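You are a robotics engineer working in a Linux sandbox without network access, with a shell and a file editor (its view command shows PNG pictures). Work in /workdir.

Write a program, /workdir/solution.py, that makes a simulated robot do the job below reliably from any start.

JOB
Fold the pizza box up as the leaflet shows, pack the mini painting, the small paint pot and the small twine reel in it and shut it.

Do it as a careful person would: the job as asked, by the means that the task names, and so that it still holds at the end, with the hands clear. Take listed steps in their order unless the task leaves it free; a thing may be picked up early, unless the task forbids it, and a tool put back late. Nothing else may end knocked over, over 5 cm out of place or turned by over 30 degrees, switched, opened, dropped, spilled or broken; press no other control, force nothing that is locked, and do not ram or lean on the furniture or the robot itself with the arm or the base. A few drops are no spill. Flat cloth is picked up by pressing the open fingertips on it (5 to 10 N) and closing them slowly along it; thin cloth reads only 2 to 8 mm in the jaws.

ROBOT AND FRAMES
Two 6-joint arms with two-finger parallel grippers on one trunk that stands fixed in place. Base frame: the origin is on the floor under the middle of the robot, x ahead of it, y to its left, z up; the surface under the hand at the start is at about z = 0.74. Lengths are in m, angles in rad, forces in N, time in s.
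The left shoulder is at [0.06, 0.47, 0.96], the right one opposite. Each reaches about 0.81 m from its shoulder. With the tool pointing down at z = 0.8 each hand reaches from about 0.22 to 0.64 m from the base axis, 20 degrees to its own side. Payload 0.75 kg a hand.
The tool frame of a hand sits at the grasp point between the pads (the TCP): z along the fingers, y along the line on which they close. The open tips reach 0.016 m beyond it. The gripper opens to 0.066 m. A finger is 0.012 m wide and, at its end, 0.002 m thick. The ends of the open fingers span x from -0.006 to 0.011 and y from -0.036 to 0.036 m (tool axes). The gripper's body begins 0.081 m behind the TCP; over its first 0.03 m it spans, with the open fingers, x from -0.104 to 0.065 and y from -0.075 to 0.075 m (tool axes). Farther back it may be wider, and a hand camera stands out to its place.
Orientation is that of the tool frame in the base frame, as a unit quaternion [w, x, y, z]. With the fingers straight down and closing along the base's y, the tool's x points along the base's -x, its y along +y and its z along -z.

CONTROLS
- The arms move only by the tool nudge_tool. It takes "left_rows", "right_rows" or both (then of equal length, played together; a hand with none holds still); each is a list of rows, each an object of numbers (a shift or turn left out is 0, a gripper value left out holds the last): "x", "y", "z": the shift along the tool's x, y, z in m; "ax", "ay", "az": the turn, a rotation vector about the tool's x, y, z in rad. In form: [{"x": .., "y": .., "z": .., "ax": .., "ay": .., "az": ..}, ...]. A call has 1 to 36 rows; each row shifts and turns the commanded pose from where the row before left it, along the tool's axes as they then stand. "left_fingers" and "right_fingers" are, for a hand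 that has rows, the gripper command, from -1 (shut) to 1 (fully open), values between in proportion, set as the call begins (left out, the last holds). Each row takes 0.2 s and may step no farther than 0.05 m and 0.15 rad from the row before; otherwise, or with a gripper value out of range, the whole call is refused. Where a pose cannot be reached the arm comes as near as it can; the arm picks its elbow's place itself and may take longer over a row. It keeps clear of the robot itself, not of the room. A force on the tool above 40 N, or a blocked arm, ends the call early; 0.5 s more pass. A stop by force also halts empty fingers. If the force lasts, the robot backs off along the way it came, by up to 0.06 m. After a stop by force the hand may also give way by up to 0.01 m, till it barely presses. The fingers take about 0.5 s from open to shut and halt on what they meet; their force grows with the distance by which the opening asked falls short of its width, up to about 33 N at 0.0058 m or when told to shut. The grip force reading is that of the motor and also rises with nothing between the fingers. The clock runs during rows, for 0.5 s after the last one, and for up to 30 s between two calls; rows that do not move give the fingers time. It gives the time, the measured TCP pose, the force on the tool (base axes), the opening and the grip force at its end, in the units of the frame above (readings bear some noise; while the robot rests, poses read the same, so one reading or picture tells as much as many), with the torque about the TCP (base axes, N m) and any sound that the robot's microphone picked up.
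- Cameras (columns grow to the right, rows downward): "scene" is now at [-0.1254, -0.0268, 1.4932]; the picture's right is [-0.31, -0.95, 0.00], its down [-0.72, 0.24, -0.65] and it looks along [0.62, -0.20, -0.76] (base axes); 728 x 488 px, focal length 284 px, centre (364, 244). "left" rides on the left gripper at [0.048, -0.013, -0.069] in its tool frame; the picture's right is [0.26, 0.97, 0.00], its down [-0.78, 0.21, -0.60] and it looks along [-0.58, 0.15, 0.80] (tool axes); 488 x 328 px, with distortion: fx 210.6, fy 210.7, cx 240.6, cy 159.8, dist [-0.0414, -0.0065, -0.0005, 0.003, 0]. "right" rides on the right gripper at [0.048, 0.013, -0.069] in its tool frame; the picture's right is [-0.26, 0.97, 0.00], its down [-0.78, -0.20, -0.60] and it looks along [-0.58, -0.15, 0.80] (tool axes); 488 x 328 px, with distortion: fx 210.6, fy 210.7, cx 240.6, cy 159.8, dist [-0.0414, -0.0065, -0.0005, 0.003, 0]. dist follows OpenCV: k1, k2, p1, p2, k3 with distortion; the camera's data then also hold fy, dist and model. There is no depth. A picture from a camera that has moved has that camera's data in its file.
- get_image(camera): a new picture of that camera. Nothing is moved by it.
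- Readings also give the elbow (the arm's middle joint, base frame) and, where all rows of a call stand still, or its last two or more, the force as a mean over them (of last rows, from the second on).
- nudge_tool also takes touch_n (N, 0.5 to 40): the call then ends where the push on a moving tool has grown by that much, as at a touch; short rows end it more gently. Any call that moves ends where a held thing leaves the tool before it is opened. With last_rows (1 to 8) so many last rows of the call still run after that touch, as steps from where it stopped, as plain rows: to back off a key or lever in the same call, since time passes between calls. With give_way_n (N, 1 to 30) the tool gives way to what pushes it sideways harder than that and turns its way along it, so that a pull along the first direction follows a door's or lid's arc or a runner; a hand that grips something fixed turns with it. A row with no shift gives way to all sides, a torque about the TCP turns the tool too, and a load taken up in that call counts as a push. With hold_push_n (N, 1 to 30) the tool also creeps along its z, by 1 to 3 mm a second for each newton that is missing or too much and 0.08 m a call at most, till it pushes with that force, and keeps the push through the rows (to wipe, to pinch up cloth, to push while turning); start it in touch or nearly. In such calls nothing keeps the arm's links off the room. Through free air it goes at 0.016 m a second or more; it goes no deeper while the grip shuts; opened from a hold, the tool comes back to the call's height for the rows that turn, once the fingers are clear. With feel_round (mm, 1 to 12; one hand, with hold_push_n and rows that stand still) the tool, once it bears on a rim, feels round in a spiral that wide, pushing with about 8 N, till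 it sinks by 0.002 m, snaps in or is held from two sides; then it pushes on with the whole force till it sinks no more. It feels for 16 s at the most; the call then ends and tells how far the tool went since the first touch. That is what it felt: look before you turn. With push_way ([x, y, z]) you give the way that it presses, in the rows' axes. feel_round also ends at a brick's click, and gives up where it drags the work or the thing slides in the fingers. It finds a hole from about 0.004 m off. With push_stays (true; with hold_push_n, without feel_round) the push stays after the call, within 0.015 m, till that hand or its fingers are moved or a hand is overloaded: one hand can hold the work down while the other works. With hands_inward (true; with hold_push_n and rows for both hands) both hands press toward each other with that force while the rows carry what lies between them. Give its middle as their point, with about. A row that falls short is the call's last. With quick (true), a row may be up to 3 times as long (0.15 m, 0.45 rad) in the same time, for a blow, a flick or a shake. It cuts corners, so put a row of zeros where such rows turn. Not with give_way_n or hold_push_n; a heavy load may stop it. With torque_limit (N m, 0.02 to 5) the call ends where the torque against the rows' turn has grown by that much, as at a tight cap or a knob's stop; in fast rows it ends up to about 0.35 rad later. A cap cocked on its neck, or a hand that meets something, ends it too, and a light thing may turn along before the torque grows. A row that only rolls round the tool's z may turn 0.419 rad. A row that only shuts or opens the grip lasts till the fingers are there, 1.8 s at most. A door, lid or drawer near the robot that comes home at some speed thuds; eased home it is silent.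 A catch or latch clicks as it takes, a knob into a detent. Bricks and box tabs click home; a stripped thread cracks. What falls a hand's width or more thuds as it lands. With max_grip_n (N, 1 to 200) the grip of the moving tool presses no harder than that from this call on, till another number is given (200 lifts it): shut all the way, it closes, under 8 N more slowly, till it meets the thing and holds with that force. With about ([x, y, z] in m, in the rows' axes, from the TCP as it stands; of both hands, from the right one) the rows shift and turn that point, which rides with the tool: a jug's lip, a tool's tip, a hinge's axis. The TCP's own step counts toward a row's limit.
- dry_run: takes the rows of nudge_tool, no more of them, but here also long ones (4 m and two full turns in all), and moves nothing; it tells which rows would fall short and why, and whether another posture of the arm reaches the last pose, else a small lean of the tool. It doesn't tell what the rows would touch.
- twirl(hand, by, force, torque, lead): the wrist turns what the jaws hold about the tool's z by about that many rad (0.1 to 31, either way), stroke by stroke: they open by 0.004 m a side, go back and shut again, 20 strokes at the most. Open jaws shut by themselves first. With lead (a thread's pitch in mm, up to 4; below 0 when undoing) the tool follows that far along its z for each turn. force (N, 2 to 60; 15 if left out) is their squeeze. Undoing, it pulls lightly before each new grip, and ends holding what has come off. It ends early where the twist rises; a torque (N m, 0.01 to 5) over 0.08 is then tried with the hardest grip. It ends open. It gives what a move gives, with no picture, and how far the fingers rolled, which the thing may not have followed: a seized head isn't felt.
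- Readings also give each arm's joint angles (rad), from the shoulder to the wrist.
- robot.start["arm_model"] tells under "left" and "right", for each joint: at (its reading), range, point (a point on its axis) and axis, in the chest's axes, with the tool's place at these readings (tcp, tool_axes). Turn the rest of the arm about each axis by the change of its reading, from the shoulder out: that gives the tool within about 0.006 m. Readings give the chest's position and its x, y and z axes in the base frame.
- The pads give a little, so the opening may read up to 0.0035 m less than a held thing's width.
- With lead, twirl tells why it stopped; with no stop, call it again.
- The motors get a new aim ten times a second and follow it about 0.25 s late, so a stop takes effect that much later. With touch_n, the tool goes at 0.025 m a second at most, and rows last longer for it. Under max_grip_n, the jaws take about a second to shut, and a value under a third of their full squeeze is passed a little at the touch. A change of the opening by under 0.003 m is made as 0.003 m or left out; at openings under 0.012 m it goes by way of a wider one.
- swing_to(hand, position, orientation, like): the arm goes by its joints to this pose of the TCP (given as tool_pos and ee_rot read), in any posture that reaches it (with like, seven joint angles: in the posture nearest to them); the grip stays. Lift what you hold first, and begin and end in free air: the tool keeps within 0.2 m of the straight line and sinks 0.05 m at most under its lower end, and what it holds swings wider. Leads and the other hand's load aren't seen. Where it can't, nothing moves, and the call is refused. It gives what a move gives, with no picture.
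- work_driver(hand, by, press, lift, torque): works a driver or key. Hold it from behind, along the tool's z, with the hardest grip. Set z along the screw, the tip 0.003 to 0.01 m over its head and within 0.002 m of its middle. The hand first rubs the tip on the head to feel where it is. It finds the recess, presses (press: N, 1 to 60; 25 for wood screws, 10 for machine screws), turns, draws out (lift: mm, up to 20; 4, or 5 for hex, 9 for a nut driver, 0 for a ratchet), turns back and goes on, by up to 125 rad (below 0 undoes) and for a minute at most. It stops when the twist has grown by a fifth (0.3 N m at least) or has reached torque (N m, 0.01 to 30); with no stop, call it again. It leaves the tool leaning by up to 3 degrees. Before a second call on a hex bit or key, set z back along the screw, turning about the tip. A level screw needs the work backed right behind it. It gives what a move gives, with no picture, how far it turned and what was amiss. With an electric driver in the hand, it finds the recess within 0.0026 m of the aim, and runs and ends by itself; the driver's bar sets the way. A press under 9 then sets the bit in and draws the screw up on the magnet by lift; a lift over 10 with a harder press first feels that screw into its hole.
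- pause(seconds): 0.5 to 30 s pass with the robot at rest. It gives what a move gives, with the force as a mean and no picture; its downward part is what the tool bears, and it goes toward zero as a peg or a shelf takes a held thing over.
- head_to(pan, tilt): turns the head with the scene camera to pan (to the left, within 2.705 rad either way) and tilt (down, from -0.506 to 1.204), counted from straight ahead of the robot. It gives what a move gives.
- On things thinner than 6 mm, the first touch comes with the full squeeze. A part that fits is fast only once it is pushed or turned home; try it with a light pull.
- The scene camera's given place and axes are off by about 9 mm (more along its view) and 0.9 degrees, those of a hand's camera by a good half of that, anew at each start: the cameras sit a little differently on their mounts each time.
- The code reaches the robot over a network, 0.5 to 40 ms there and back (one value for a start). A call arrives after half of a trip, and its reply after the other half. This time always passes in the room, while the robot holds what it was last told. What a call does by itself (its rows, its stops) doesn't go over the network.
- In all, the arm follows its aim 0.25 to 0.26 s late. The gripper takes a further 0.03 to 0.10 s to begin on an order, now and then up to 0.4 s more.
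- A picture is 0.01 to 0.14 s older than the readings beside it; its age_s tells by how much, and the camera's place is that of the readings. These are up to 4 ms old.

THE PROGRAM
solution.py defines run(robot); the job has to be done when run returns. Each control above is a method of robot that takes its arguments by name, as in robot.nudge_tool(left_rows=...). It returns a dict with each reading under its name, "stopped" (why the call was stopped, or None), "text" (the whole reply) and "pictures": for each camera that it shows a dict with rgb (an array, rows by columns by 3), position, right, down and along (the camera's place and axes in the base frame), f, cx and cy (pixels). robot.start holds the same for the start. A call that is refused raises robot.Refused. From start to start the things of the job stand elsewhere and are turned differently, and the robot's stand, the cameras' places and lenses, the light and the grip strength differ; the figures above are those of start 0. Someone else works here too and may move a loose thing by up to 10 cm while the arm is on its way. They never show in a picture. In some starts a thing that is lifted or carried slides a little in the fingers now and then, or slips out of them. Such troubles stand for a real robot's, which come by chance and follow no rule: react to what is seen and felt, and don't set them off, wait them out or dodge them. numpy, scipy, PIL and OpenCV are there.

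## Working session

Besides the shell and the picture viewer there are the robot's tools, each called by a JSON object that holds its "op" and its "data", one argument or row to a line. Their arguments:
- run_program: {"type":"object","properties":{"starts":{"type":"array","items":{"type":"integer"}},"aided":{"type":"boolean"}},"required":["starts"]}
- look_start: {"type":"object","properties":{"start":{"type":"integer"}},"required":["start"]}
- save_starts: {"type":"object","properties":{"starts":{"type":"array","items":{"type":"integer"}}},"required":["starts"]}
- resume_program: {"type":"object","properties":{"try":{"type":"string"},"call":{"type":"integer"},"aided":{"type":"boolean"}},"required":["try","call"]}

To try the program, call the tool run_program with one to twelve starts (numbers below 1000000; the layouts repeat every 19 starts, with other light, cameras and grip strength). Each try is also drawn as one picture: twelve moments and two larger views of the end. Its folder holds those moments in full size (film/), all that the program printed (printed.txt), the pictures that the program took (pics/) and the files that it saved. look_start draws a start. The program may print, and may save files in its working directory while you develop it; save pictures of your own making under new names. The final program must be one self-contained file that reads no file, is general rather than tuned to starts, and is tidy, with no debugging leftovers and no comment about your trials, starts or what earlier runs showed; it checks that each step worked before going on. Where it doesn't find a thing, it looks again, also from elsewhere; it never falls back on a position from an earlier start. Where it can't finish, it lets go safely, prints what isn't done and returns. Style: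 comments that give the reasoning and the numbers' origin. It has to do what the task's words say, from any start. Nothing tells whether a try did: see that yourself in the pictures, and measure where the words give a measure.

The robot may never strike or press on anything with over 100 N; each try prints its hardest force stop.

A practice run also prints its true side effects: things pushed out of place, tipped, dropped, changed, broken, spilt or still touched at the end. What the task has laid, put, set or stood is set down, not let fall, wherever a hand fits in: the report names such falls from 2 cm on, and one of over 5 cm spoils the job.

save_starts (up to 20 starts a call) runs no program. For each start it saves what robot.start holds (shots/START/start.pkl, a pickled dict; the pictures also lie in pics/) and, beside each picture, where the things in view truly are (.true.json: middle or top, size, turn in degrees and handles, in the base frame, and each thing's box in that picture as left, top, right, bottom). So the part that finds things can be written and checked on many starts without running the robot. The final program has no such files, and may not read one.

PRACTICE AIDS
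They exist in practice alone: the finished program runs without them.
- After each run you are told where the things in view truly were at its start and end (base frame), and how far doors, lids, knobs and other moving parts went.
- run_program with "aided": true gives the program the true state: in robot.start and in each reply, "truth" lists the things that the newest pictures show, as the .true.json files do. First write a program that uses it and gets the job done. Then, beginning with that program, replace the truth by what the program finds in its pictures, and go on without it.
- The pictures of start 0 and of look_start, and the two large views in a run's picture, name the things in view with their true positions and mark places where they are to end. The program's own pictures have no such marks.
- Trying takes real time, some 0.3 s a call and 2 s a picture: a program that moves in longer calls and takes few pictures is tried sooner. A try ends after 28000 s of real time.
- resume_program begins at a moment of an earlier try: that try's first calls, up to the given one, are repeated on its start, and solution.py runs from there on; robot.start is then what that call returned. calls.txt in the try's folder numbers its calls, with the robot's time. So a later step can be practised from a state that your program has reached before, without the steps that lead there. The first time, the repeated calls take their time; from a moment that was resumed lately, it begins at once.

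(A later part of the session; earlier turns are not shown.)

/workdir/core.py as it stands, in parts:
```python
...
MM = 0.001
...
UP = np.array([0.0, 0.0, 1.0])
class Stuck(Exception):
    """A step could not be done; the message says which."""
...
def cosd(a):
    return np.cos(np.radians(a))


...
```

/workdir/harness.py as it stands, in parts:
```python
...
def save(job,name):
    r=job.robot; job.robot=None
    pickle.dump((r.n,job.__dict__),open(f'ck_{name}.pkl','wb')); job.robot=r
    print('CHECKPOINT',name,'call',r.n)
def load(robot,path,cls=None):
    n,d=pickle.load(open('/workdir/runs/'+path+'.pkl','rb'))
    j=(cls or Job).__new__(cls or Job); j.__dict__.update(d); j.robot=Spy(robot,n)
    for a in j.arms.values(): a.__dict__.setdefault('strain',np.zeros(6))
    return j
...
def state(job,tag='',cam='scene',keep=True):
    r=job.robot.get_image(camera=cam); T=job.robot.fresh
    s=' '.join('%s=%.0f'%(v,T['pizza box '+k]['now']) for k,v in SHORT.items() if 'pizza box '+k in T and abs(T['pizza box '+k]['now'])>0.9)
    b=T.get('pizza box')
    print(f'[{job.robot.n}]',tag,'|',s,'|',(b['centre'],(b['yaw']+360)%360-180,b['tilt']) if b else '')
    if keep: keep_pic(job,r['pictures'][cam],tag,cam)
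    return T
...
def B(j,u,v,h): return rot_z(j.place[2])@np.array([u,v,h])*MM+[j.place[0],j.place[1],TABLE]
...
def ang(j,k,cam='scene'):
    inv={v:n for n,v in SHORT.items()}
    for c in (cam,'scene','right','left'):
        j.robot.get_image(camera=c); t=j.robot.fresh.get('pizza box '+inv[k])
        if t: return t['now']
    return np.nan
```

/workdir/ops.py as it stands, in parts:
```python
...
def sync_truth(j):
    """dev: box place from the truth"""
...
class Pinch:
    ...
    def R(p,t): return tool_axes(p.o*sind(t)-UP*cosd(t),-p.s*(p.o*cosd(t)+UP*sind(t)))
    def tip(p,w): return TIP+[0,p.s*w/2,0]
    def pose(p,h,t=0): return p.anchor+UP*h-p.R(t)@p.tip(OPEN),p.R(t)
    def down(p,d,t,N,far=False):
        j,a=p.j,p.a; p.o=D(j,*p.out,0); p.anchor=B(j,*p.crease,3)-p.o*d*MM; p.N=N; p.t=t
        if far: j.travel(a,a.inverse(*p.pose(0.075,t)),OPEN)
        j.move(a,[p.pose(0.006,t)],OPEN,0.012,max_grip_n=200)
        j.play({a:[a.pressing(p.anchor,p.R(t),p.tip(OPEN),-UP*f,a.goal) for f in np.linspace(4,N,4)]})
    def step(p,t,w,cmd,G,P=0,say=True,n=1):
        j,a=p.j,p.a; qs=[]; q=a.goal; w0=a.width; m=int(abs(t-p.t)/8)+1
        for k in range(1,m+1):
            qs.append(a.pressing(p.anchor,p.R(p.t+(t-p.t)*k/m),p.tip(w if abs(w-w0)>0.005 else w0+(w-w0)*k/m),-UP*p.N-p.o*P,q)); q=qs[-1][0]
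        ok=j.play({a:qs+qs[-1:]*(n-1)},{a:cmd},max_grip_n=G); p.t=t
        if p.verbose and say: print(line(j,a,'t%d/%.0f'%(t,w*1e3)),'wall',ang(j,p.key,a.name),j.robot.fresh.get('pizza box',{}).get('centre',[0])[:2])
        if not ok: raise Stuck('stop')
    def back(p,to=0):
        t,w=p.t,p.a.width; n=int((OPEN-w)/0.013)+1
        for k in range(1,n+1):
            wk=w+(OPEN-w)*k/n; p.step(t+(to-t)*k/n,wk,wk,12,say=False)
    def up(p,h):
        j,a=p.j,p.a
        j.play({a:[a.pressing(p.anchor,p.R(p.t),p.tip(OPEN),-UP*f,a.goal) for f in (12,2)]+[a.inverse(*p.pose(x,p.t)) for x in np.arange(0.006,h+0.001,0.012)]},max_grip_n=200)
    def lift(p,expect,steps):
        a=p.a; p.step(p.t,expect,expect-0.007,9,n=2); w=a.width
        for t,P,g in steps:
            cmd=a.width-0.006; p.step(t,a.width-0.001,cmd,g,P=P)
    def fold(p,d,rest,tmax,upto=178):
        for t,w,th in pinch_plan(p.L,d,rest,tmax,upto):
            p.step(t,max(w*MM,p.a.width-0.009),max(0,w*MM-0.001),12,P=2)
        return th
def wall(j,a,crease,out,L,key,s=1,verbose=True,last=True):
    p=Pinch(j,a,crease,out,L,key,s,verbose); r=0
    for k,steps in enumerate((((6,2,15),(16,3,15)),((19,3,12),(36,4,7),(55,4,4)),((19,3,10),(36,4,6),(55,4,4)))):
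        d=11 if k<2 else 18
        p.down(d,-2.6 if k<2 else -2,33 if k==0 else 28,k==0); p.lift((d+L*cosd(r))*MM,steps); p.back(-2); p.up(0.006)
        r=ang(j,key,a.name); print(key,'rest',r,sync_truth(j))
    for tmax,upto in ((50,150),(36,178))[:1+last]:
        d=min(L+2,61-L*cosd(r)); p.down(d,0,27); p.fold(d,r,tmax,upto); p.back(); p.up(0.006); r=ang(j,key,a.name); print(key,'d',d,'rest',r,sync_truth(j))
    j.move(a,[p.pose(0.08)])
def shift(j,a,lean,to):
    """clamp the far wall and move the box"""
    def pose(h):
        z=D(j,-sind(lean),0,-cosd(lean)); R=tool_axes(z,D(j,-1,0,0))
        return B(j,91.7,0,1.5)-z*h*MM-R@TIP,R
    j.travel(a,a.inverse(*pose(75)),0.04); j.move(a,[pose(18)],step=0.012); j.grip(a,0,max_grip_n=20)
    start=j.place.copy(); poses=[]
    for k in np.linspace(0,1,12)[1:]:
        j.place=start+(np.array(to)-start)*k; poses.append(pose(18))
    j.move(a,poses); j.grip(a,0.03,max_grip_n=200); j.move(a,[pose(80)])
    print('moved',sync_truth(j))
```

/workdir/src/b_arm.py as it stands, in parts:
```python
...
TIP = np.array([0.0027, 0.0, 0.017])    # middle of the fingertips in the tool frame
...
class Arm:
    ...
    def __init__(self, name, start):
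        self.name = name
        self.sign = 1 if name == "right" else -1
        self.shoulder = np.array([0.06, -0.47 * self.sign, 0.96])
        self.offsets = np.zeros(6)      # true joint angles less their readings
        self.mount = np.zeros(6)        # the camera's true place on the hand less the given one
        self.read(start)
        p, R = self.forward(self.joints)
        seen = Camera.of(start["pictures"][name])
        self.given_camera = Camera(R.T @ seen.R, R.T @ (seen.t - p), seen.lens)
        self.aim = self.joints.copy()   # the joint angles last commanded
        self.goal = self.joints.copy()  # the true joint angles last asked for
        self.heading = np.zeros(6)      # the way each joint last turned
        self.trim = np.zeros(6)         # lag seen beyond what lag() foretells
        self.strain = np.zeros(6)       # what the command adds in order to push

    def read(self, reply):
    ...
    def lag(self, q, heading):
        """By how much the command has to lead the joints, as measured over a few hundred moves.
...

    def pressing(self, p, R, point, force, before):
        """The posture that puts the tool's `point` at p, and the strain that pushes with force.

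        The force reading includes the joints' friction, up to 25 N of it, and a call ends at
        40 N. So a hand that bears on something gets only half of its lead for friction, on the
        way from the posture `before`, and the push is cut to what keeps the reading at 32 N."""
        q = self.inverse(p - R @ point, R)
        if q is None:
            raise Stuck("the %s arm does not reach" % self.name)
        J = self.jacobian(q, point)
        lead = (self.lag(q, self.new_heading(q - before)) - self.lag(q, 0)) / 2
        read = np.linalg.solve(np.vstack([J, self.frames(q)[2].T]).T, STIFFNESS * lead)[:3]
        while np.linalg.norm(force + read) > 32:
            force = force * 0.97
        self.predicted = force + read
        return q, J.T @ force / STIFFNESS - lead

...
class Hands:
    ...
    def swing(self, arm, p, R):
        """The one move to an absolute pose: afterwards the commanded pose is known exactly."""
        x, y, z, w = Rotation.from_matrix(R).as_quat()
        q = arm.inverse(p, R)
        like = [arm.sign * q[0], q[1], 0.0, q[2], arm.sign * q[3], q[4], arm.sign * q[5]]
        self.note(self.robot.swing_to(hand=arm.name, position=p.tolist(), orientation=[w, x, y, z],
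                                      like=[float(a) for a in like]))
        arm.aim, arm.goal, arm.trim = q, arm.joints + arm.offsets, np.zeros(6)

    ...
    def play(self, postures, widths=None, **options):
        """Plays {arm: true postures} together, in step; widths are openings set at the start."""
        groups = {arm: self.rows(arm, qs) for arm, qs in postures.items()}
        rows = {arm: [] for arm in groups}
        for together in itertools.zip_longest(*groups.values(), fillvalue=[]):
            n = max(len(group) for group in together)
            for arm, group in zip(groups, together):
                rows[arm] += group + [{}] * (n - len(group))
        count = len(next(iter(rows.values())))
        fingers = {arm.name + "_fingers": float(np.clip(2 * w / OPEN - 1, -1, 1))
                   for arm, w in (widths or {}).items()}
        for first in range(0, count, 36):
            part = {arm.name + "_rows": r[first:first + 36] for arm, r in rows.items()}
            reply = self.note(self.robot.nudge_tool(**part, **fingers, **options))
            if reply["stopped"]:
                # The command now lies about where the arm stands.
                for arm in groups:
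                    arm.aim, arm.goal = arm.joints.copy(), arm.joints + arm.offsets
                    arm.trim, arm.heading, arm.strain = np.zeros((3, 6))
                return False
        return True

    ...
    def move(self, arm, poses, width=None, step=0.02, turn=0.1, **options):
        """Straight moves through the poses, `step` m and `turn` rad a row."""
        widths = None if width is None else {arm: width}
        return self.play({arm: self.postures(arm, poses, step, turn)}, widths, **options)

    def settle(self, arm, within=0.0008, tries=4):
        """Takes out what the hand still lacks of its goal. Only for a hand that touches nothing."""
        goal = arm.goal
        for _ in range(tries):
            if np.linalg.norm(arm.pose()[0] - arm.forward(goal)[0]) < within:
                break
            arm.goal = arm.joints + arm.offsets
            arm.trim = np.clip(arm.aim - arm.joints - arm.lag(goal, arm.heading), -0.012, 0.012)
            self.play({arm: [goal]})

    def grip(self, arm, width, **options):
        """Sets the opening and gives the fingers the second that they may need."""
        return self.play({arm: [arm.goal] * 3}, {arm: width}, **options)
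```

```bash
cd /workdir && cat src/c_blank.py src/e_job.py
```

```text
# ---------------------------------------------------------------- the box

# The blank's panels in mm, measured on hand-camera pictures of the flat blank. The box's frame
# lies in the middle of its bottom: v (its y) points to the front wall, u (its x) to the side
# that is far from the robot. Each entry: parent, two points of the crease (walking from the
# first to the second, the panel lies to the left), outline.
def _panels():
    def whole(half):
        return half + [(-u, v) for u, v in reversed(half)]

    panels = {
        "bottom": (None, None, whole([(91.7, 96.4), (91.7, -96.4)])),
        "front": ("bottom", ((-90, 96.4), (90, 96.4)), whole([(92.7, 144.6), (92.7, 96.4)])),
        "top": ("front", ((-90, 144.6), (90, 144.6)), whole([(88.7, 150.6), (88.9, 144.6)])),
        "inner": ("top", ((-90, 150.6), (90, 150.6)),
                  whole([(34.5, 198.3), (34.5, 201.2), (67.5, 201.2), (67.5, 198.3), (86.2, 198.3),
                         (88.7, 150.6)])),
        "back": ("bottom", ((90, -96.4), (-90, -96.4)), whole([(92.0, -96.4), (92.0, -144.4)])),
        "lid": ("back", ((90, -144.4), (-90, -144.4)), whole([(87.0, -144.4), (87.0, -327.4)])),
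        "flap": ("lid", ((90, -327.4), (-90, -327.4)), whole([(82.5, -327.4), (70.6, -367.6)])),
    }
    far = {
        "side": ("bottom", ((91.7, 90), (91.7, -90)),
                 [(91.7, 92.9), (139.6, 92.9), (139.6, -92.9), (91.7, -92.9)]),
        "front ear": ("side", ((90, 92.9), (140, 92.9)),
                      [(94.8, 92.9), (94.8, 153.7), (128, 153.7), (137.8, 134.5), (137.8, 92.9)]),
        "back ear": ("side", ((140, -92.9), (90, -92.9)),
                     [(137.7, -92.9), (137.7, -128.6), (127.8, -148.2), (94.8, -148.2), (94.8, -92.9)]),
        "wing": ("lid", ((87, -150), (87, -320)),
                 [(87, -150.4), (98.4, -154.5), (111, -166.5), (120, -180), (127, -194.4), (127, -305.3),
                  (87, -321.4)]),
    }
    for name, (parent, crease, outline) in far.items():
        for end, s in (("far ", 1), ("near ", -1)):
            panels[end + name] = (end + parent if parent in far else parent,
                                  [(s * u, v) for u, v in crease][::s],
                                  [(s * u, v) for u, v in outline][::s])
    return panels


PANELS = _panels()


def flat_features():
    """Sample points on the flat blank's upper face: along its outline and along its creases.

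    Returns points, directions in which the card lies to the right, and which are creases."""
    outlines = [np.array(outline, np.float32) for _, _, outline in PANELS.values()]
    points, directions, creases = [], [], []

    def covered(q):
        return any(cv2.pointPolygonTest(o, (float(q[0]), float(q[1])), False) >= 0 for o in outlines)

    def walk(a, b):
        length = np.linalg.norm(b - a)
        return [a + (b - a) * s / length for s in np.arange(3, length - 2, 4)], unit(b - a)

    for outline in outlines:
        for a, b in zip(outline, np.roll(outline, -1, 0)):
            spots, d = walk(a, b)
            out = np.array([-d[1], d[0]])
            for q in spots:
                if not any(covered(q + out * k) for k in (1, 3, 5, 7)):
                    points.append(q), directions.append(d), creases.append(False)
    for name, (_, crease, _) in PANELS.items():
        if name not in ("bottom", "top", "inner"):      # the roll's two creases blur into one
            spots, d = walk(*np.array(crease, float))
            out = np.array([-d[1], d[0]])
            for q in spots:
                at_slot = name == "front" and 28 < abs(q[0]) < 73
                if not at_slot and all(covered(q + 4 * e) for e in (d, -d, out, -out)):
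                    points.append(q), directions.append(d), creases.append(True)
    lift = lambda a: np.column_stack([a, np.zeros(len(a))])
    return lift(np.array(points) * MM), lift(np.array(directions)), np.array(creases)


FLAT_POINTS, FLAT_DIRECTIONS, FLAT_CREASES = flat_features()


def flat_in_room(place, points):
    """Points of the flat blank's upper face in the base frame; place is (x, y, turn)."""
    return points @ rot_z(place[2]).T + [place[0], place[1], TABLE + CARD]


class Shot:
    """A picture, with its colours scaled so that the bare table reads (1, 1, 1)."""

    def __init__(self, name, picture, joints=None, width=None):
        self.name, self.joints, self.width = name, joints, width
        self.given = Camera.of(picture)
        raw = np.asarray(picture["rgb"], np.float32)
        self.rgb = raw / self.table_colour(raw)
        smooth = cv2.GaussianBlur(self.rgb, (0, 0), 0.65)
        self.light = smooth.mean(-1)
        self.brown = smooth[..., 0] - smooth[..., 2]    # card about 0.3, table 0, fingers 0

    def table_colour(self, raw):
        # Of the bright pixels that look onto the work area, the table's are the least brown
        # ones but for the bluish tray, which is darker.
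        rows, cols = np.mgrid[2:raw.shape[0]:6, 2:raw.shape[1]:6].reshape(2, -1)
        spots = self.given.on_level(np.column_stack([cols, rows]), TABLE)
        seen = raw[rows, cols]
        near = (spots[:, 0] > 0.15) & (spots[:, 0] < 0.75) & (np.abs(spots[:, 1] + 0.1) < 0.6)
        seen = seen[near] if near.sum() > 100 else seen
        seen = seen[seen.mean(1) > 0.7 * np.percentile(seen.mean(1), 90)]
        tint = np.log((seen[:, 0] + 1) / (seen[:, 2] + 1))
        return np.median(seen[tint < np.percentile(tint, 10) + 0.12], 0) + 1


def find_blank(shot, camera):
    """Rough place of the flat blank, by matching its shape on a top view. Also how well it fits."""
    cell = 0.004
    xs, ys = np.arange(-0.2, 1.0, cell), np.arange(-0.95, 0.65, cell)
    view = level_view(shot.rgb, camera, xs, ys, TABLE + CARD)
    with np.errstate(invalid="ignore", divide="ignore"):
        green, blue = view[..., 1] / view[..., 0], view[..., 2] / view[..., 0]
        lit = view.mean(-1) > 0.45
        card = lit & (blue > 0.5) & (blue < 0.84) & (green > 0.72) & (green < 0.93)
        votes = card.astype(np.float32) - (lit & (blue > 0.9))      # dark or unseen cells abstain
    half = 105
    best = (-np.inf, None)
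    for turn in np.radians(np.arange(-60, 61, 2)):
        shape = np.zeros((2 * half + 1,) * 2, np.uint8)
        for _, _, outline in PANELS.values():
            corners = np.array(outline) * MM @ rot_z(turn)[:2, :2].T / cell + half
            cv2.fillPoly(shape, [np.round(corners[:, ::-1] * 16).astype(np.int32)], 1, shift=4)
        ring = cv2.dilate(shape, np.ones((7, 7), np.uint8)) - shape
        score = cv2.matchTemplate(votes, shape.astype(np.float32) - ring, cv2.TM_CCORR) / shape.sum()
        i, j = np.unravel_index(score.argmax(), score.shape)
        if score[i, j] > best[0]:
            best = (score[i, j], np.array([xs[i + half], ys[j + half], turn]))
    return best[1], best[0]


def edge_frames(camera, points, directions):
    """Pixels of edge points, with each edge's direction and normal in the picture."""
    at = camera.project(points)
    tangent = unit(camera.project(points + directions * MM) - at)
    return at, tangent, np.column_stack([tangent[:, 1], -tangent[:, 0]])


def in_picture(shot, at, margin=3):
    rows, cols = shot.light.shape
    return ((at > margin) & (at < np.array([cols, rows]) - 1 - margin)).all(-1)


def match_flat(shot, camera, place, reach):
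    """Finds the flat blank's outline and creases within `reach` px of where they are expected.

    Returns the model points found, the pixels where they lie and the edges' normals there."""
    points = flat_in_room(place, FLAT_POINTS)
    at, tangent, normal = edge_frames(camera, points, FLAT_DIRECTIONS @ rot_z(place[2]).T)
    use = in_picture(shot, at) & (camera.depth(points) > 0.02)
    if reach > 8 or shot.name == "scene":       # creases are faint: trust them only when close
        use &= ~FLAT_CREASES
    at, tangent, normal, crease = at[use], tangent[use], normal[use], FLAT_CREASES[use]
    steps = np.arange(-reach - 4, reach + 4.1, 0.5)
    brown = profiles(shot.brown, at, tangent, normal, steps)
    light = profiles(shot.light, at, tangent, normal, steps)
    flanks = np.minimum(light[:, :-16], light[:, 16:])
    outline = brown[:, 6:-10] - brown[:, 10:-6]
    valley = 3 * (flanks - light[:, 8:-8]) * (np.minimum(brown[:, :-16], brown[:, 16:]) > 0.13)
    shift, height = peaks(np.where(crease[:, None], valley, outline) * (flanks > 0.4), steps[8:-8])
    found = height > 0.07
    return FLAT_POINTS[use][found], (at + normal * shift[:, None])[found], normal[found]


def match_fingers(shot, camera, reach):
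    """Finds the hand's own fingers (dark on light); camera is given in the tool frame."""
    points, directions, sides = finger_outline(shot.width)
    at, tangent, normal = edge_frames(camera, points, directions)
    normal = -normal * sides[:, None]
    steps = np.arange(-reach - 2, reach + 2.1, 0.5)
    light = profiles(shot.light, at, tangent, normal, steps)
    shift, height = peaks((light[:, 6:-2] - light[:, 2:-6]) * (light[:, :-8] < 0.45), steps[4:-4])
    found = height > 0.12
    return points[found], (at + normal * shift[:, None])[found], normal[found]


def misfit(camera, points, pixels, normals):
    return ((camera.project(points) - pixels) * normals).sum(1)


def robust_fit(residuals, start, scale, steps=12):
    """Gauss-Newton steps with Cauchy weights. residuals(x) gives (measurements, priors)."""
    x = np.array(start, float)
    for _ in range(steps):
        r, prior = residuals(x)
        weights = np.r_[1 / np.sqrt(1 + (r / scale) ** 2), np.ones(len(prior))]
        now = np.r_[r, prior]
        J = np.column_stack([np.concatenate(residuals(x + d)) - now for d in np.eye(len(x)) * 1e-5]) / 1e-5
        step = np.linalg.lstsq(J * weights[:, None], -now * weights, rcond=None)[0]
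        x += step
        if np.abs(step).max() < 2e-5:
            break
    return x


def fit_camera_to_blank(shot, camera, place, reaches):
    """The camera's pose as the flat blank shows it, and the number of edge points that agree."""
    for reach in reaches:
        points, pixels, normals = match_flat(shot, camera, place, reach)
        points = flat_in_room(place, points)
        spread = np.r_[[0.02] * 3, [0.1] * 3] / max(1, reach / 4)
        camera = camera.moved(robust_fit(
            lambda x: (misfit(camera.moved(x), points, pixels, normals), x / spread),
            np.zeros(6), max(0.4, reach / 6), 6))
    return camera, int((np.abs(misfit(camera, points, pixels, normals)) < 0.7).sum())


def fit_mount(arm, shots):
    """Where the hand's camera sits, as the fingers in its pictures show it."""
    best = (-1, None)
    for dx, dy in ((0, 0), (5, 0), (-5, 0), (0, 5), (0, -5)):
        x = np.array([dx, dy, 0, 0, 0, 0]) * MM
        for reach in (20, 10, 5, 2):
            found = [match_fingers(s, arm.given_camera.moved(x), reach) for s in shots]
            found = [np.concatenate(part) for part in zip(*found)]
            x = robust_fit(lambda x: (misfit(arm.given_camera.moved(x), *found), x / MOUNT_SPREAD),
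                           x, max(0.4, reach / 6), 6)
        agree = int((np.abs(misfit(arm.given_camera.moved(x), *found)) < 0.7).sum())
        if agree > best[0]:
            best = (agree, x)
    return best[1]


# Expected errors (given: about 9 mm and 0.9 degrees for the scene camera, half of that for a
# hand's, 2 to 6 degrees for the hand), per pixel of misfit.
SCENE_SPREAD = np.r_[[0.009] * 3, [0.016] * 3]
MOUNT_SPREAD = SCENE_SPREAD * 0.6
JOINT_SPREAD = np.array([0.03, 0.015, 0.015, 0.06, 0.06, 0.06])


def calibrate(arms, scene_shot, scene_error, place, hand_shots):
    """Fits the blank's place, the scene camera and both arms' errors to all pictures at once.

    hand_shots holds (shot, camera as the blank shows it). Sets the arms' errors and returns
    the scene camera's error and the blank's place."""
    used = [arm for arm in arms.values() if any(s.name == arm.name for s, _ in hand_shots)]
    views = [(s, match_flat(s, camera, at, 2)) for s, (camera, at) in hand_shots]
    fingers = {arm.name: [np.concatenate(part) for part in zip(*[
        match_fingers(s, arm.given_camera.moved(arm.mount), 2)
        for s, _ in hand_shots if s.name == arm.name])] for arm in used}
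    from_above = match_flat(scene_shot, scene_shot.given.moved(scene_error), place, 2)

    def residuals(x):
        place, scene = x[:3], x[3:9]
        r = [misfit(scene_shot.given.moved(scene), flat_in_room(place, from_above[0]), *from_above[1:])]
        prior = [scene / SCENE_SPREAD]
        for arm, own in zip(used, x[9:].reshape(-1, 12)):
            arm.offsets, arm.mount = own[:6], own[6:]
            r.append(2 * misfit(arm.given_camera.moved(arm.mount), *fingers[arm.name]))
            prior += [arm.offsets / JOINT_SPREAD, arm.mount / MOUNT_SPREAD]
        # Each picture's points share the play of the joints, so they count as far fewer.
        r += [0.4 * misfit(arms[s.name].camera(s.joints), flat_in_room(place, points[::2]),
                           pixels[::2], normals[::2]) for s, (points, pixels, normals) in views]
        return np.concatenate(r), np.concatenate(prior)

    x = np.concatenate([place, scene_error] + [np.r_[arm.offsets, arm.mount] for arm in used])
    for scale in (5, 0.6):
        x = robust_fit(residuals, x, scale, 5)
    error = np.median(np.abs(residuals(x)[0]))
    return x[3:9], x[:3], error


# ---------------------------------------------------------------- the job

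PARK = {"left": np.array([0.28, 0.50, 1.03]), "right": np.array([0.28, -0.55, 1.03])}


class Job(Hands):

    def survey_postures(self, arm, count):
        """Postures, as unlike as can be, from which the arm's camera sees much of the blank."""
        outline = flat_in_room(self.place, FLAT_POINTS[~FLAT_CREASES])
        found = []
        for turn, lean, way, x, y, z in itertools.product(
                np.radians(range(-120, 121, 60)), (0.15, 0.55), np.radians(range(0, 360, 60)),
                (0.31, 0.38), self.place[1] + np.array([-0.12, 0.04, 0.2]), (0.84, 0.9)):
            p = np.array([x, y, z])
            R = rot(lean * np.array([np.cos(way), np.sin(way), 0])) @ rot_z(turn) @ DOWN
            q = arm.inverse(p, R)
            hull = hand_hull(OPEN) @ R.T + p
            # The leaflet stands no nearer than x = 0.46 and leans back; the base plate ends at 0.2.
            clear = (hull[:, 0] < 0.44 + 0.3 * (hull[:, 2] - TABLE)).all() and hull[:, 0].min() > 0.22
            if arm.ease(q) < 0.1 or abs(q[3]) > 1.0 or not clear:
                continue
            camera = arm.given_camera.carried(p, R)
            at = camera.project(outline)
            # The fingers fill the picture's lower corners.
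            lowest = np.where(np.abs(at[:, 0] - 240) < 80, 310, 130)
            seen = (at > 10).all(1) & (at[:, 0] < 478) & (at[:, 1] < lowest)
            found.append((np.sum(seen / np.linalg.norm(outline - camera.t, axis=1)), q))
        found.sort(key=lambda entry: -entry[0])
        good = [q for _, q in found[:max(count * 4, len(found) // 4)]]
        chosen = good[:1]
        while len(chosen) < min(count, len(good)):
            chosen.append(max(good, key=lambda q: min(np.linalg.norm((q - c) * [2, 1, 1, 2, 2, 0.5])
                                                      for c in chosen)))
        return sorted(chosen, key=lambda q: q[5])

    def travel(self, arm, q, width=None):
        """By the joints to a posture in free air."""
        n = int(max(1, np.ceil(np.abs((q - arm.goal) / [1, 1, 1, 1.6, 1.6, 2]).max() / 0.06)))
        path = [arm.goal + (q - arm.goal) * i / n for i in range(1, n + 1)]
        return self.play({arm: path + [q]}, None if width is None else {arm: width})

    def survey(self):
        """Finds the blank, and measures on it the errors of the cameras and the joint readings."""
        for arm in self.arms.values():
            self.swing(arm, PARK[arm.name], DOWN)
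        above = self.shot("scene")
        self.place, _ = find_blank(above, above.given)
        camera, _ = fit_camera_to_blank(above, above.given, self.place, (6, 3, 2))
        self.scene_error = np.r_[camera.t - above.given.t, rotvec(camera.R @ above.given.R.T)]
        views = []
        for arm in (self.arms["right"], self.arms["left"]):
            shots = []
            for q in self.survey_postures(arm, 7):
                self.travel(arm, q)
                shots.append(self.shot(arm.name))
            self.travel(arm, arm.inverse(PARK[arm.name], DOWN))
            arm.mount = fit_mount(arm, shots)
            for shot in shots:
                camera = arm.camera(shot.joints)
                fits = [fit_camera_to_blank(shot, camera.moved(np.r_[0, 0, 0, 0, 0, turn]), self.place,
                                            (30, 16, 8, 4, 2)) for turn in (0, -0.07, 0.07)]
                camera, agree = max(fits, key=lambda fit: fit[1])
                print(arm.name, agree, end="; ")
                if agree > 80:
                    views.append((shot, (camera, self.place)))
        self.scene_error, self.place, error = calibrate(self.arms, above, self.scene_error, self.place, views)
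        for arm in self.arms.values():
            arm.goal = arm.joints + arm.offsets
        print("calibrated", error)
```

```bash
cd /workdir && ls runs | tail -5 && ls start0/pics && cat runs/033_start12/printed.txt && ls runs/033_start12
```

```text
029_start12
030_start12
031_start12
032_start12
033_start12
000_left.json
000_left.png
000_right.json
000_right.png
000_scene.json
000_scene.png
t-2/59 A [82. -0.  3.] w 58.3 F [ 5.  4. 29.] g 6 wall 0.2 [0.368, -0.109]
t6/57 A [82.  0.  3.] w 57.7 F [12.  8. 25.] g 16 wall 11.0 [0.368, -0.109]
t16/57 A [82.  0.  4.] w 56.7 F [14.  8. 26.] g 13 wall 22.4 [0.368, -0.109]
fS rest 4.4 [ 366. -109.  -15.]
t-2/59 A [81. -0.  3.] w 58.3 F [ 2.  0. 27.] g 2 wall 4.4 [0.367, -0.109]
t19/57 A [81. -1.  4.] w 55.8 F [12.  8. 21.] g 10 wall 31.0 [0.367, -0.109]
t36/55 A [80. -0.  4.] w 53.3 F [ 4. -2. 30.] g 6 wall 51.1 [0.367, -0.109]
   [56] STOPPED stopped in row 3 (right hand): the force on the tool passed its limit at 40 N (the readings are from after the stop); the commanded pose is now the measured one
t55/52 A [81.  1.  4.] w 50.5 F [1. 4. 2.] g 3 wall 70.6 [0.367, -0.109]
Traceback (most recent call last):
  File "solution.py", line 5, in run
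    wall(j,a,(91.7,0),(1,0),47.9,'fS'); state(j,'far'); save(j,'far')
    ~~~~^^^^^^^^^^^^^^^^^^^^^^^^^^^^^^
  File "/workdir/ops.py", line 66, in wall
    p.down(d,-2.6 if k<2 else -2,33 if k==0 else 28,k==0); p.lift((d+L*cosd(r))*MM,steps); p.back(-2); p.up(0.006)
                                                           ~~~~~~^^^^^^^^^^^^^^^^^^^^^^^^
  File "/workdir/ops.py", line 57, in lift
    cmd=a.width-0.006; p.step(t,a.width-0.001,cmd,g,P=P)
                       ~~~~~~^^^^^^^^^^^^^^^^^^^^^^^^^^^
  File "/workdir/ops.py", line 46, in step
    if not ok: raise Stuck('stop')
               ^^^^^^^^^^^^^^^^^^^
core.Stuck: stop
calls.txt
film
film.png
pics
printed.txt
solution.py
```

View /workdir/start0/pics/000_scene.png

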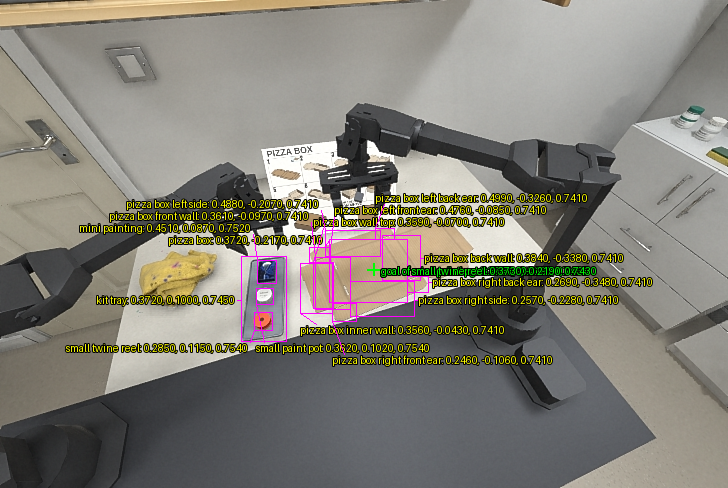

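```bash
cd /workdir && python3 - <<'EOF'
import re
s=open('src/b_arm.py').read()
s=s.replace("def pressing(self, p, R, point, force, before):","def pressing(self, p, R, point, force, before, most=32):")
s=s.replace("while np.linalg.norm(force + read) > 32:","while np.linalg.norm(force + read) > most:")
s=s.replace("keeps the reading at 32 N.","keeps the reading at `most` N.")
i=s.index("    def settle(self"); k=s.index("    def grip(self")
s=s[:i]+s[k:]
s=s.replace("        self.trim = np.zeros(6)         # lag seen beyond what lag() foretells\n        self.strain = np.zeros(6)       # what the command adds in order to push\n","        self.lost = False               # after a stop the command is known only roughly\n")
s=s.replace("arm.aim, arm.goal, arm.trim = q, arm.joints + arm.offsets, np.zeros(6)","arm.aim, arm.goal, arm.lost = q, arm.joints + arm.offsets, False")
s=s.replace("                    arm.trim, arm.heading, arm.strain = np.zeros((3, 6))\n","                    arm.heading, arm.lost = np.zeros(6), True\n")
open('src/b_arm.py','w').write(s)
s=open('harness.py').read()
s=s.replace("a.__dict__.setdefault('strain',np.zeros(6))","a.__dict__.setdefault('lost',False)")
open('harness.py','w').write(s)
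s=open('ops.py').read()
s=s.replace("def tip(p,w): return TIP+[0,p.s*w/2,0]","def tip(p,w): return TIP+[0,p.s*(w/2+0.002),0]")
s=s.replace("p.anchor=B(j,*p.crease,3)-p.o*d*MM","p.anchor=B(j,*p.crease,3)-p.o*(d+2)*MM")
s=s.replace("-UP*p.N-p.o*P,q));","-UP*p.N-p.o*P,q,np.interp(p.t+(t-p.t)*k/m,[18,40],[32,26])));")
open('ops.py','w').write(s)
EOF
python3 mk.py; cat mk.py
```

```text
import glob
open('core.py','w').write(''.join(open(f).read() for f in sorted(glob.glob('src/*.py'))))
```

{"op": "resume_program", "data": {
  "try": "008_start12",
  "call": 34,
  "aided": true
}}

```text
start 12: the program crashed; ended at 153 s after 92 calls; force stops 1, the hardest at 40 N; side effects: kit box left side is still touched; picture: runs/034_start12/film.png
truly, at the start (base frame, m): pizza box middle [0.368, -0.109, 0.741], turned 165.0 degrees; mini painting middle [0.455, 0.193, 0.752], turned -92.0 degrees; pizza box inside top [0.367, -0.11, 0.743], turned 165.0 degrees; small paint pot middle [0.365, 0.197, 0.754], turned -92.0 degrees; small twine reel middle [0.288, 0.199, 0.754], turned -92.0 degrees; pizza box right side middle [0.256, -0.079, 0.741], turned to 0.0 degrees (shut 90.0, open 0.0); pizza box right front ear middle [0.287, 0.039, 0.741], turned to -0.0 degrees (shut 90.0, open 0.0); pizza box front wall middle [0.399, 0.008, 0.741], turned to -0.0 degrees (shut 90.0, open 0.0); pizza box right back ear middle [0.226, -0.196, 0.741], turned to 0.0 degrees (shut 90.0, open 0.0); pizza box wall top middle [0.406, 0.034, 0.741], turned to -0.0 degrees (shut 90.0, open 0.0); pizza box inner wall middle [0.412, 0.06, 0.741], turned to 0.0 degrees (shut 90.0, open 0.0); pizza box back wall middle [0.337, -0.226, 0.741], turned to -0.0 degrees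 (shut 90.0, open 0.0); pizza box left side middle [0.48, -0.138, 0.741], turned to 0.0 degrees (shut 90.0, open 0.0); pizza box left front ear middle [0.511, -0.02, 0.741], turned to -0.0 degrees (shut 90.0, open 0.0); pizza box left back ear middle [0.449, -0.255, 0.741], turned to 0.0 degrees (shut 90.0, open 0.0); kit tray middle [0.375, 0.196, 0.745], turned -92.0 degrees
truly, at the end (base frame, m): pizza box middle [0.354, -0.111, 0.741], turned 166.0 degrees; mini painting middle [0.455, 0.193, 0.752], turned -92.0 degrees; pizza box inside top [0.354, -0.112, 0.743], turned 166.0 degrees; small paint pot middle [0.365, 0.197, 0.754], turned -92.0 degrees; small twine reel middle [0.288, 0.199, 0.754], turned -92.0 degrees; pizza box left side middle [0.44, -0.132, 0.765], turned to 97.4 degrees (shut 90.0, open 0.0); pizza box left back ear middle [0.428, -0.247, 0.767], turned to -36.9 degrees (shut 90.0, open 0.0); pizza box left front ear middle [0.485, -0.023, 0.768], turned to -36.9 degrees (shut 90.0, open 0.0); pizza box front wall middle [0.383, 0.007, 0.742], turned to 0.4 degrees (shut 90.0, open 0.0); pizza box back wall middle [0.325, -0.228, 0.742], turned to 0.1 degrees (shut 90.0, open 0.0); pizza box wall top middle [0.389, 0.033, 0.742], turned to -0.1 degrees (shut 90.0, open 0.0); pizza box right side middle [0.242, -0.083, 0.742], turned to 0.2 degrees (shut 90.0, open 0.0); pizza box inner wall middle [0.396, 0.06, 0.742], turned to -0.0 degrees (shut 90.0, open 0.0); box leaflet middle [0.643, -0.112, 0.873], turned -87.0 degrees; pizza box right back ear middle [0.213, -0.2, 0.742], turned to 0.3 degrees (shut 90.0, open 0.0); pizza box right front ear middle [0.271, 0.036, 0.742], turned to 0.4 degrees (shut 90.0, open 0.0)
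truly, parts that move: pizza box right side turns from 90 (shut) to 0 (open) degrees: 0 at the start, 0 to 0.2 on the way, 0.2 at the end; pizza box right front ear turns from 90 (shut) to 0 (open) degrees: -0 at the start, -0 to 0.4 on the way, 0.4 at the end; pizza box front wall turns from 90 (shut) to 0 (open) degrees: -0 at the start, -0 to 0.4 on the way, 0.4 at the end; pizza box right back ear turns from 90 (shut) to 0 (open) degrees: 0 at the start, 0 to 0.3 on the way, 0.3 at the end; pizza box wall top turns from 90 (shut) to 0 (open) degrees: -0 at the start, -0.1 to -0 on the way, -0.1 at the end; pizza box inner wall turns from 90 (shut) to 0 (open) degrees: 0 at the start, 0 to 0 on the way, -0 at the end; pizza box back wall turns from 90 (shut) to 0 (open) degrees: -0 at the start, -0 to 0.2 on the way, 0.1 at the end; pizza box left side turns from 90 (shut) to 0 (open) degrees: 0 at the start, 0 to 160.9 on the way, 97.4 at the end
. -110.  -14.]
t0/58 A [71. -1.  3.] w 58.0 F [ 9.  4. 21.] g 2 wall 33.5 [0.364, -0.11]
t0/49 A [71. -1.  3.] w 49.3 F [ 9.  6. 22.] g 3 wall 48.4 [0.364, -0.11]
t0/41 A [71. -1.  3.] w 40.9 F [ 6.  3. 22.] g 3 wall 60.1 [0.364, -0.11]
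t0/32 A [71. -1.  3.] w 32.5 F [10.  5. 21.] g 3 wall 71.0 [0.364, -0.11]
t16/31 A [71. -1.  3.] w 28.5 F [ 9.  6. 20.] g 0 wall 90.3 [0.364, -0.11]
t32/28 A [71. -0.  4.] w 27.9 F [ 1.  0. 27.] g 0 wall 104.4 [0.364, -0.11]
t48/24 A [71.  0.  4.] w 21.4 F [-2. -5. 27.] g 0 wall 123.3 [0.364, -0.11]
t50/16 A [72.  0.  4.] w 13.9 F [-1. -3. 28.] g 0 wall 135.4 [0.364, -0.11]
t50/11 A [72.  1.  4.] w 11.8 F [ -3. -10.  30.] g 8 wall 139.8 [0.364, -0.11]
fS d 20.91898938531574 rest 73.1 [ 361. -110.  -14.]
t0/57 A [45.  1.  3.] w 55.2 F [ 6.  3. 23.] g 0 wall 74.5 [0.361, -0.11]
t16/48 A [45.  1.  3.] w 46.5 F [ 8.  6. 20.] g 0 wall 101.1 [0.361, -0.11]
t32/42 A [45.  1.  4.] w 42.2 F [ 4.  0. 23.] g 0 wall 116.5 [0.361, -0.11]
t36/34 A [46.  2.  5.] w 34.4 F [ 6.  1. 21.] g 0 wall 130.3 [0.361, -0.11]
t36/26 A [48.  1.  5.] w 26.7 F [ 5.  1. 21.] g 6 wall 141.1 [0.361, -0.11]
t36/18 A [49.  1.  5.] w 22.9 F [ 6.  0. 22.] g 8 wall 146.1 [0.361, -0.11]
t36/14 A [50.  1.  5.] w 21.1 F [ 7.  2. 24.] g 8 wall 148.3 [0.361, -0.11]
t36/12 A [52.  0.  5.] w 11.8 F [ 6. -2. 26.] g 10 wall 160.9 [0.359, -0.11]
   [126] STOPPED stopped in row 1 (right hand): the force on the tool passed its limit at 40 N (the readings are from after the stop); the commanded pose is now the measured one
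Traceback (most recent call last):
  File "solution.py", line 5, in run
    wall(j,a,(91.7,0),(1,0),47.9,'fS'); state(j,'far'); save(j,'far')
    ~~~~^^^^^^^^^^^^^^^^^^^^^^^^^^^^^^
  File "/workdir/ops.py", line 69, in wall
    d=min(L+2,61-L*cosd(r)); p.down(d,0,27); p.fold(d,r,tmax,upto); p.back(); p.up(0.006); r=ang(j,key,a.name); print(key,'d',d,'rest',r,sync_truth(j))
                                                                    ~~~~~~^^
  File "/workdir/ops.py", line 50, in back
    wk=w+(OPEN-w)*k/n; p.step(t+(to-t)*k/n,wk,wk,12,say=False)
                       ~~~~~~^^^^^^^^^^^^^^^^^^^^^^^^^^^^^^^^^
  File "/workdir/ops.py", line 46, in step
    if not ok: raise Stuck('stop')
               ^^^^^^^^^^^^^^^^^^^
core.Stuck: stop
```

```bash
cd /workdir && head -14 runs/034_start12/printed.txt
```

```text
t-2/59 A [82.  0.  3.] w 58.0 F [ 5.  4. 30.] g 7 wall 0.3 [0.368, -0.109]
t6/57 A [82.  0.  4.] w 57.3 F [12.  8. 25.] g 16 wall 10.5 [0.368, -0.109]
t16/56 A [82.  0.  4.] w 56.4 F [15. 10. 25.] g 13 wall 21.9 [0.368, -0.109]
fS rest 4.1 [ 366. -109.  -15.]
t-2/59 A [80. -1.  3.] w 64.5 F [ 2.  2. 24.] g 6 wall 4.1 [0.366, -0.109]
t19/64 A [80. -1.  4.] w 57.3 F [10.  7. 21.] g 0 wall 4.1 [0.366, -0.109]
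t36/56 A [79. -0.  4.] w 52.1 F [-0. -3. 24.] g 0 wall 4.1 [0.366, -0.109]
t55/51 A [80.  1.  4.] w 46.2 F [-2. -6. 27.] g 0 wall 4.1 [0.367, -0.109]
fS rest 4.1 [ 366. -109.  -15.]
t-2/66 A [74. -1.  3.] w 63.9 F [-3. -3. 33.] g 9 wall 4.1 [0.367, -0.109]
t19/63 A [74. -1.  4.] w 61.4 F [10.  6. 24.] g 13 wall 32.8 [0.367, -0.109]
t36/60 A [74. -1.  4.] w 57.3 F [ 3. -2. 23.] g 3 wall 54.7 [0.367, -0.109]
t55/56 A [78.  0.  5.] w 50.5 F [ 4. -3. 23.] g 3 wall 72.7 [0.367, -0.109]
fS rest 33.2 [ 364. -110.  -14.]
```

View /workdir/runs/034_start12/film.png

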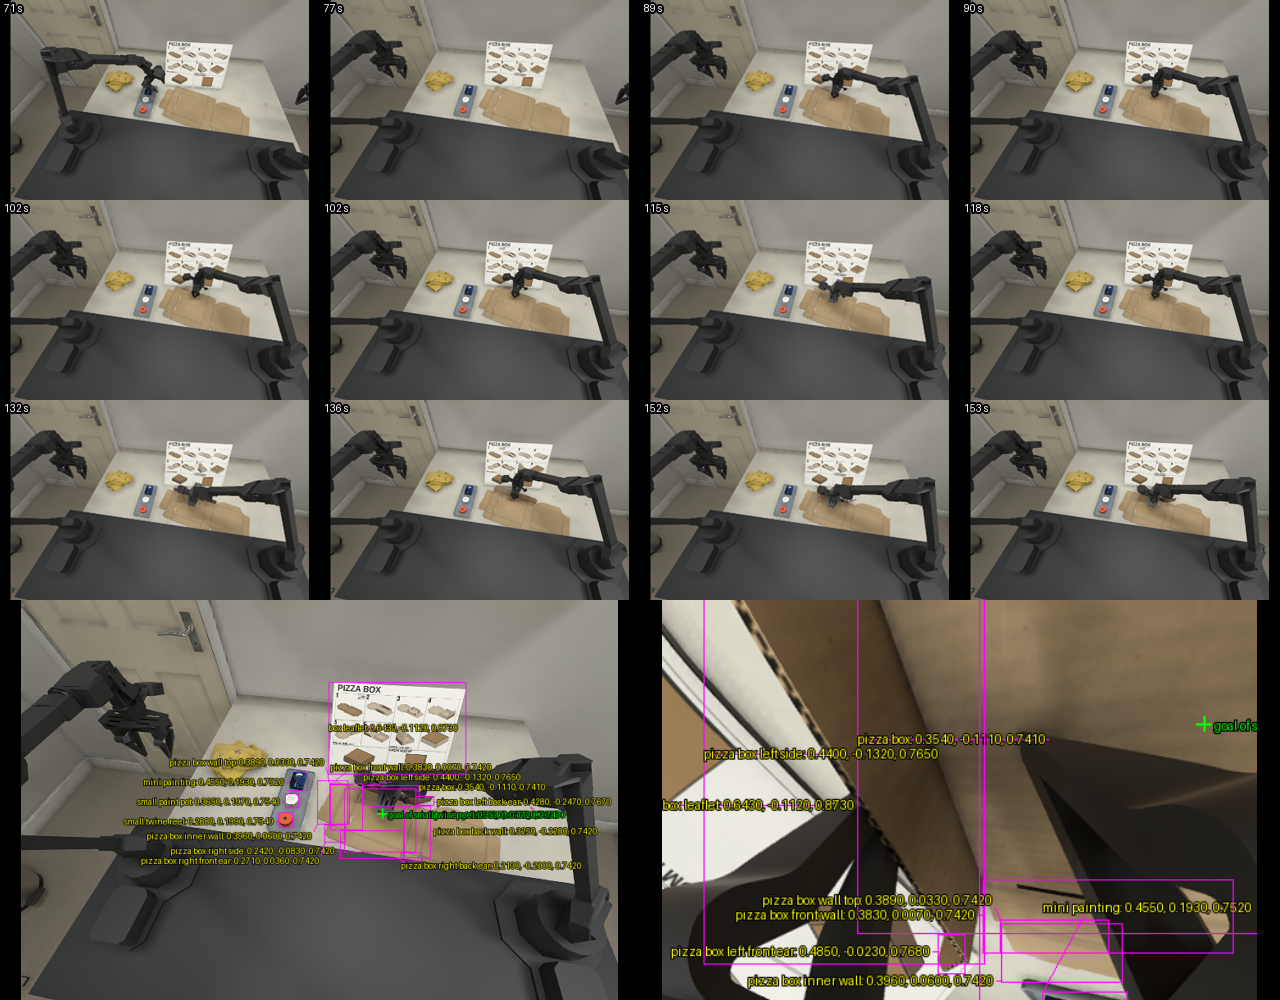

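```bash
cd /workdir && python3 - <<'EOF'
s=open('ops.py').read()
i=s.index("    def lift(p,expect"); k=s.index("    def fold(p,d")
s=s[:i]+'''    def catch(p,d,expect,t,N,far=False):
        a=p.a
        for k in range(5):
            p.down(d,t,N,far and k==0); p.step(p.t,expect,expect-0.008,9,n=2,say=False)
            miss=a.width-expect
            if -0.0045<miss<0.003: return True
            print('  miss %.1f at t %.1f'%(miss*1e3,t)); p.up(0.006); p.j.grip(a,OPEN); t+=1 if miss>0 else -0.7
        raise Stuck('edge')
    def lift(p,steps):
        a=p.a
        for t,P,g in steps:
            cmd=a.width-0.006; p.step(t,a.width-0.001,cmd,g,P=P)
'''+s[k:]
i=s.index("def wall("); k=s.index("def shift(")
s=s[:i]+'''def wall(j,a,crease,out,L,key,s=1,verbose=True,last=False,upto=141):
    p=Pinch(j,a,crease,out,L,key,s,verbose); r=0
    for k,steps in enumerate((((6,2,15),(16,3,15)),((19,3,12),(36,4,7),(55,4,4)),((19,3,10),(36,4,6),(55,4,4)))):
        if r>29: break
        d=58-L if r<10 else 65-L
        p.catch(d,(d+L*cosd(r))*MM,-2.6 if k==0 else -1,33 if k==0 else 28,k==0); p.lift(steps); p.back(-2); p.up(0.006)
        r=ang(j,key,a.name); print(key,'rest',r,sync_truth(j))
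    for tmax,upto in ((50,upto),(36,178))[:1+last]:
        d=min(L+2,61-L*cosd(r)); p.down(d,0,27); p.fold(d,r,tmax,upto); p.back(); p.up(0.006); r=ang(j,key,a.name); print(key,'d',d,'rest',r,sync_truth(j))
    j.move(a,[p.pose(0.08)])
'''+s[k:]
open('ops.py','w').write(s)
EOF
cat > solution.py <<'EOF'
import sys; sys.path.insert(0,'/workdir')
from ops import *
def run(robot):
    j=load(robot,'008_start12/ck_cal'); a=j.arms['right']
    wall(j,a,(91.7,0),(1,0),47.9,'fS',verbose=False); state(j,'far'); save(j,'far')
    shift(j,a,90-ang(j,'fS'),(0.385,-0.15,0)); state(j,'moved'); save(j,'moved')
    wall(j,a,(-91.7,0),(-1,0),47.9,'nS',s=-1,verbose=True); state(j,'near'); save(j,'near')
EOF
```

```text
(no output)
```

{"op": "resume_program", "data": {
  "try": "008_start12",
  "call": 34,
  "aided": true
}}

```text
start 12: the program crashed; ended at 89 s after 7 calls; force stops 1, the hardest at 40 N; side effects: none; picture: runs/035_start12/film.png
truly, at the start (base frame, m): pizza box middle [0.368, -0.109, 0.741], turned 165.0 degrees; mini painting middle [0.455, 0.193, 0.752], turned -92.0 degrees; pizza box inside top [0.367, -0.11, 0.743], turned 165.0 degrees; small paint pot middle [0.365, 0.197, 0.754], turned -92.0 degrees; small twine reel middle [0.288, 0.199, 0.754], turned -92.0 degrees; pizza box right side middle [0.256, -0.079, 0.741], turned to 0.0 degrees (shut 90.0, open 0.0); pizza box right front ear middle [0.287, 0.039, 0.741], turned to -0.0 degrees (shut 90.0, open 0.0); pizza box front wall middle [0.399, 0.008, 0.741], turned to -0.0 degrees (shut 90.0, open 0.0); pizza box right back ear middle [0.226, -0.196, 0.741], turned to 0.0 degrees (shut 90.0, open 0.0); pizza box wall top middle [0.406, 0.034, 0.741], turned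 to -0.0 degrees (shut 90.0, open 0.0); pizza box inner wall middle [0.412, 0.06, 0.741], turned to 0.0 degrees (shut 90.0, open 0.0); pizza box back wall middle [0.337, -0.226, 0.741], turned to -0.0 degrees (shut 90.0, open 0.0); pizza box left side middle [0.48, -0.138, 0.741], turned to 0.0 degrees (shut 90.0, open 0.0); pizza box left front ear middle [0.511, -0.02, 0.741], turned to -0.0 degrees (shut 90.0, open 0.0); pizza box left back ear middle [0.449, -0.255, 0.741], turned to 0.0 degrees (shut 90.0, open 0.0); kit tray middle [0.375, 0.196, 0.745], turned -92.0 degrees
truly, at the end (base frame, m): pizza box middle [0.366, -0.109, 0.741], turned 165.0 degrees; mini painting middle [0.455, 0.193, 0.752], turned -92.0 degrees; pizza box inside top [0.365, -0.11, 0.743], turned 165.0 degrees; small paint pot middle [0.365, 0.197, 0.754], turned -92.0 degrees; small twine reel middle [0.288, 0.199, 0.754], turned -92.0 degrees; pizza box left side middle [0.477, -0.139, 0.743], turned to 4.1 degrees (shut 90.0, open 0.0); pizza box left front ear middle [0.509, -0.02, 0.743], turned to -0.0 degrees (shut 90.0, open 0.0); pizza box left back ear middle [0.446, -0.255, 0.743], turned to 0.1 degrees (shut 90.0, open 0.0); pizza box front wall middle [0.397, 0.008, 0.742], turned to 0.0 degrees (shut 90.0, open 0.0); pizza box back wall middle [0.335, -0.225, 0.742], turned to 0.1 degrees (shut 90.0, open 0.0); box leaflet middle [0.643, -0.112, 0.873], turned -87.0 degrees; pizza box wall top middle [0.404, 0.034, 0.742], turned to 0.0 degrees (shut 90.0, open 0.0); pizza box inner wall middle [0.411, 0.06, 0.742], turned to 0.0 degrees (shut 90.0, open 0.0); pizza box right side middle [0.254, -0.079, 0.742], turned to 0.1 degrees (shut 90.0, open 0.0); pizza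 box left lid wing middle [0.406, -0.367, 0.742], turned to 0.0 degrees (shut 90.0, open 0.0); pizza box right front ear middle [0.286, 0.039, 0.742], turned to 0.0 degrees (shut 90.0, open 0.0)
truly, parts that move: pizza box right side turns from 90 (shut) to 0 (open) degrees: 0 at the start, 0 to 0.1 on the way, 0.1 at the end; pizza box right front ear turns from 90 (shut) to 0 (open) degrees: -0 at the start, -0 to -0 on the way, 0 at the end; pizza box front wall turns from 90 (shut) to 0 (open) degrees: -0 at the start, -0 to -0 on the way, 0 at the end; pizza box right back ear turns from 90 (shut) to 0 (open) degrees: 0 at the start, 0 to 0 on the way, 0 at the end; pizza box wall top turns from 90 (shut) to 0 (open) degrees: -0 at the start, -0 to -0 on the way, 0 at the end; pizza box inner wall turns from 90 (shut) to 0 (open) degrees: 0 at the start, 0 to 0 on the way, 0 at the end; pizza box back wall turns from 90 (shut) to 0 (open) degrees: -0 at the start, -0 to 0.1 on the way, 0.1 at the end; pizza box left side turns from 90 (shut) to 0 (open) degrees: 0 at the start, 0 to 21.6 on the way, 4.1 at the end
   [41] STOPPED stopped in row 2 (right hand): the force on the tool passed its limit at 40 N (the readings are from after the stop); the commanded pose is now the measured one
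Traceback (most recent call last):
  File "solution.py", line 5, in run
    wall(j,a,(91.7,0),(1,0),47.9,'fS',verbose=False); state(j,'far'); save(j,'far')
    ~~~~^^^^^^^^^^^^^^^^^^^^^^^^^^^^^^^^^^^^^^^^^^^^
  File "/workdir/ops.py", line 75, in wall
    p.catch(d,(d+L*cosd(r))*MM,-2.6 if k==0 else -1,33 if k==0 else 28,k==0); p.lift(steps); p.back(-2); p.up(0.006)
                                                                                             ~~~~~~^^^^
  File "/workdir/ops.py", line 50, in back
    wk=w+(OPEN-w)*k/n; p.step(t+(to-t)*k/n,wk,wk,12,say=False)
                       ~~~~~~^^^^^^^^^^^^^^^^^^^^^^^^^^^^^^^^^
  File "/workdir/ops.py", line 46, in step
    if not ok: raise Stuck('stop')
               ^^^^^^^^^^^^^^^^^^^
core.Stuck: stop
```

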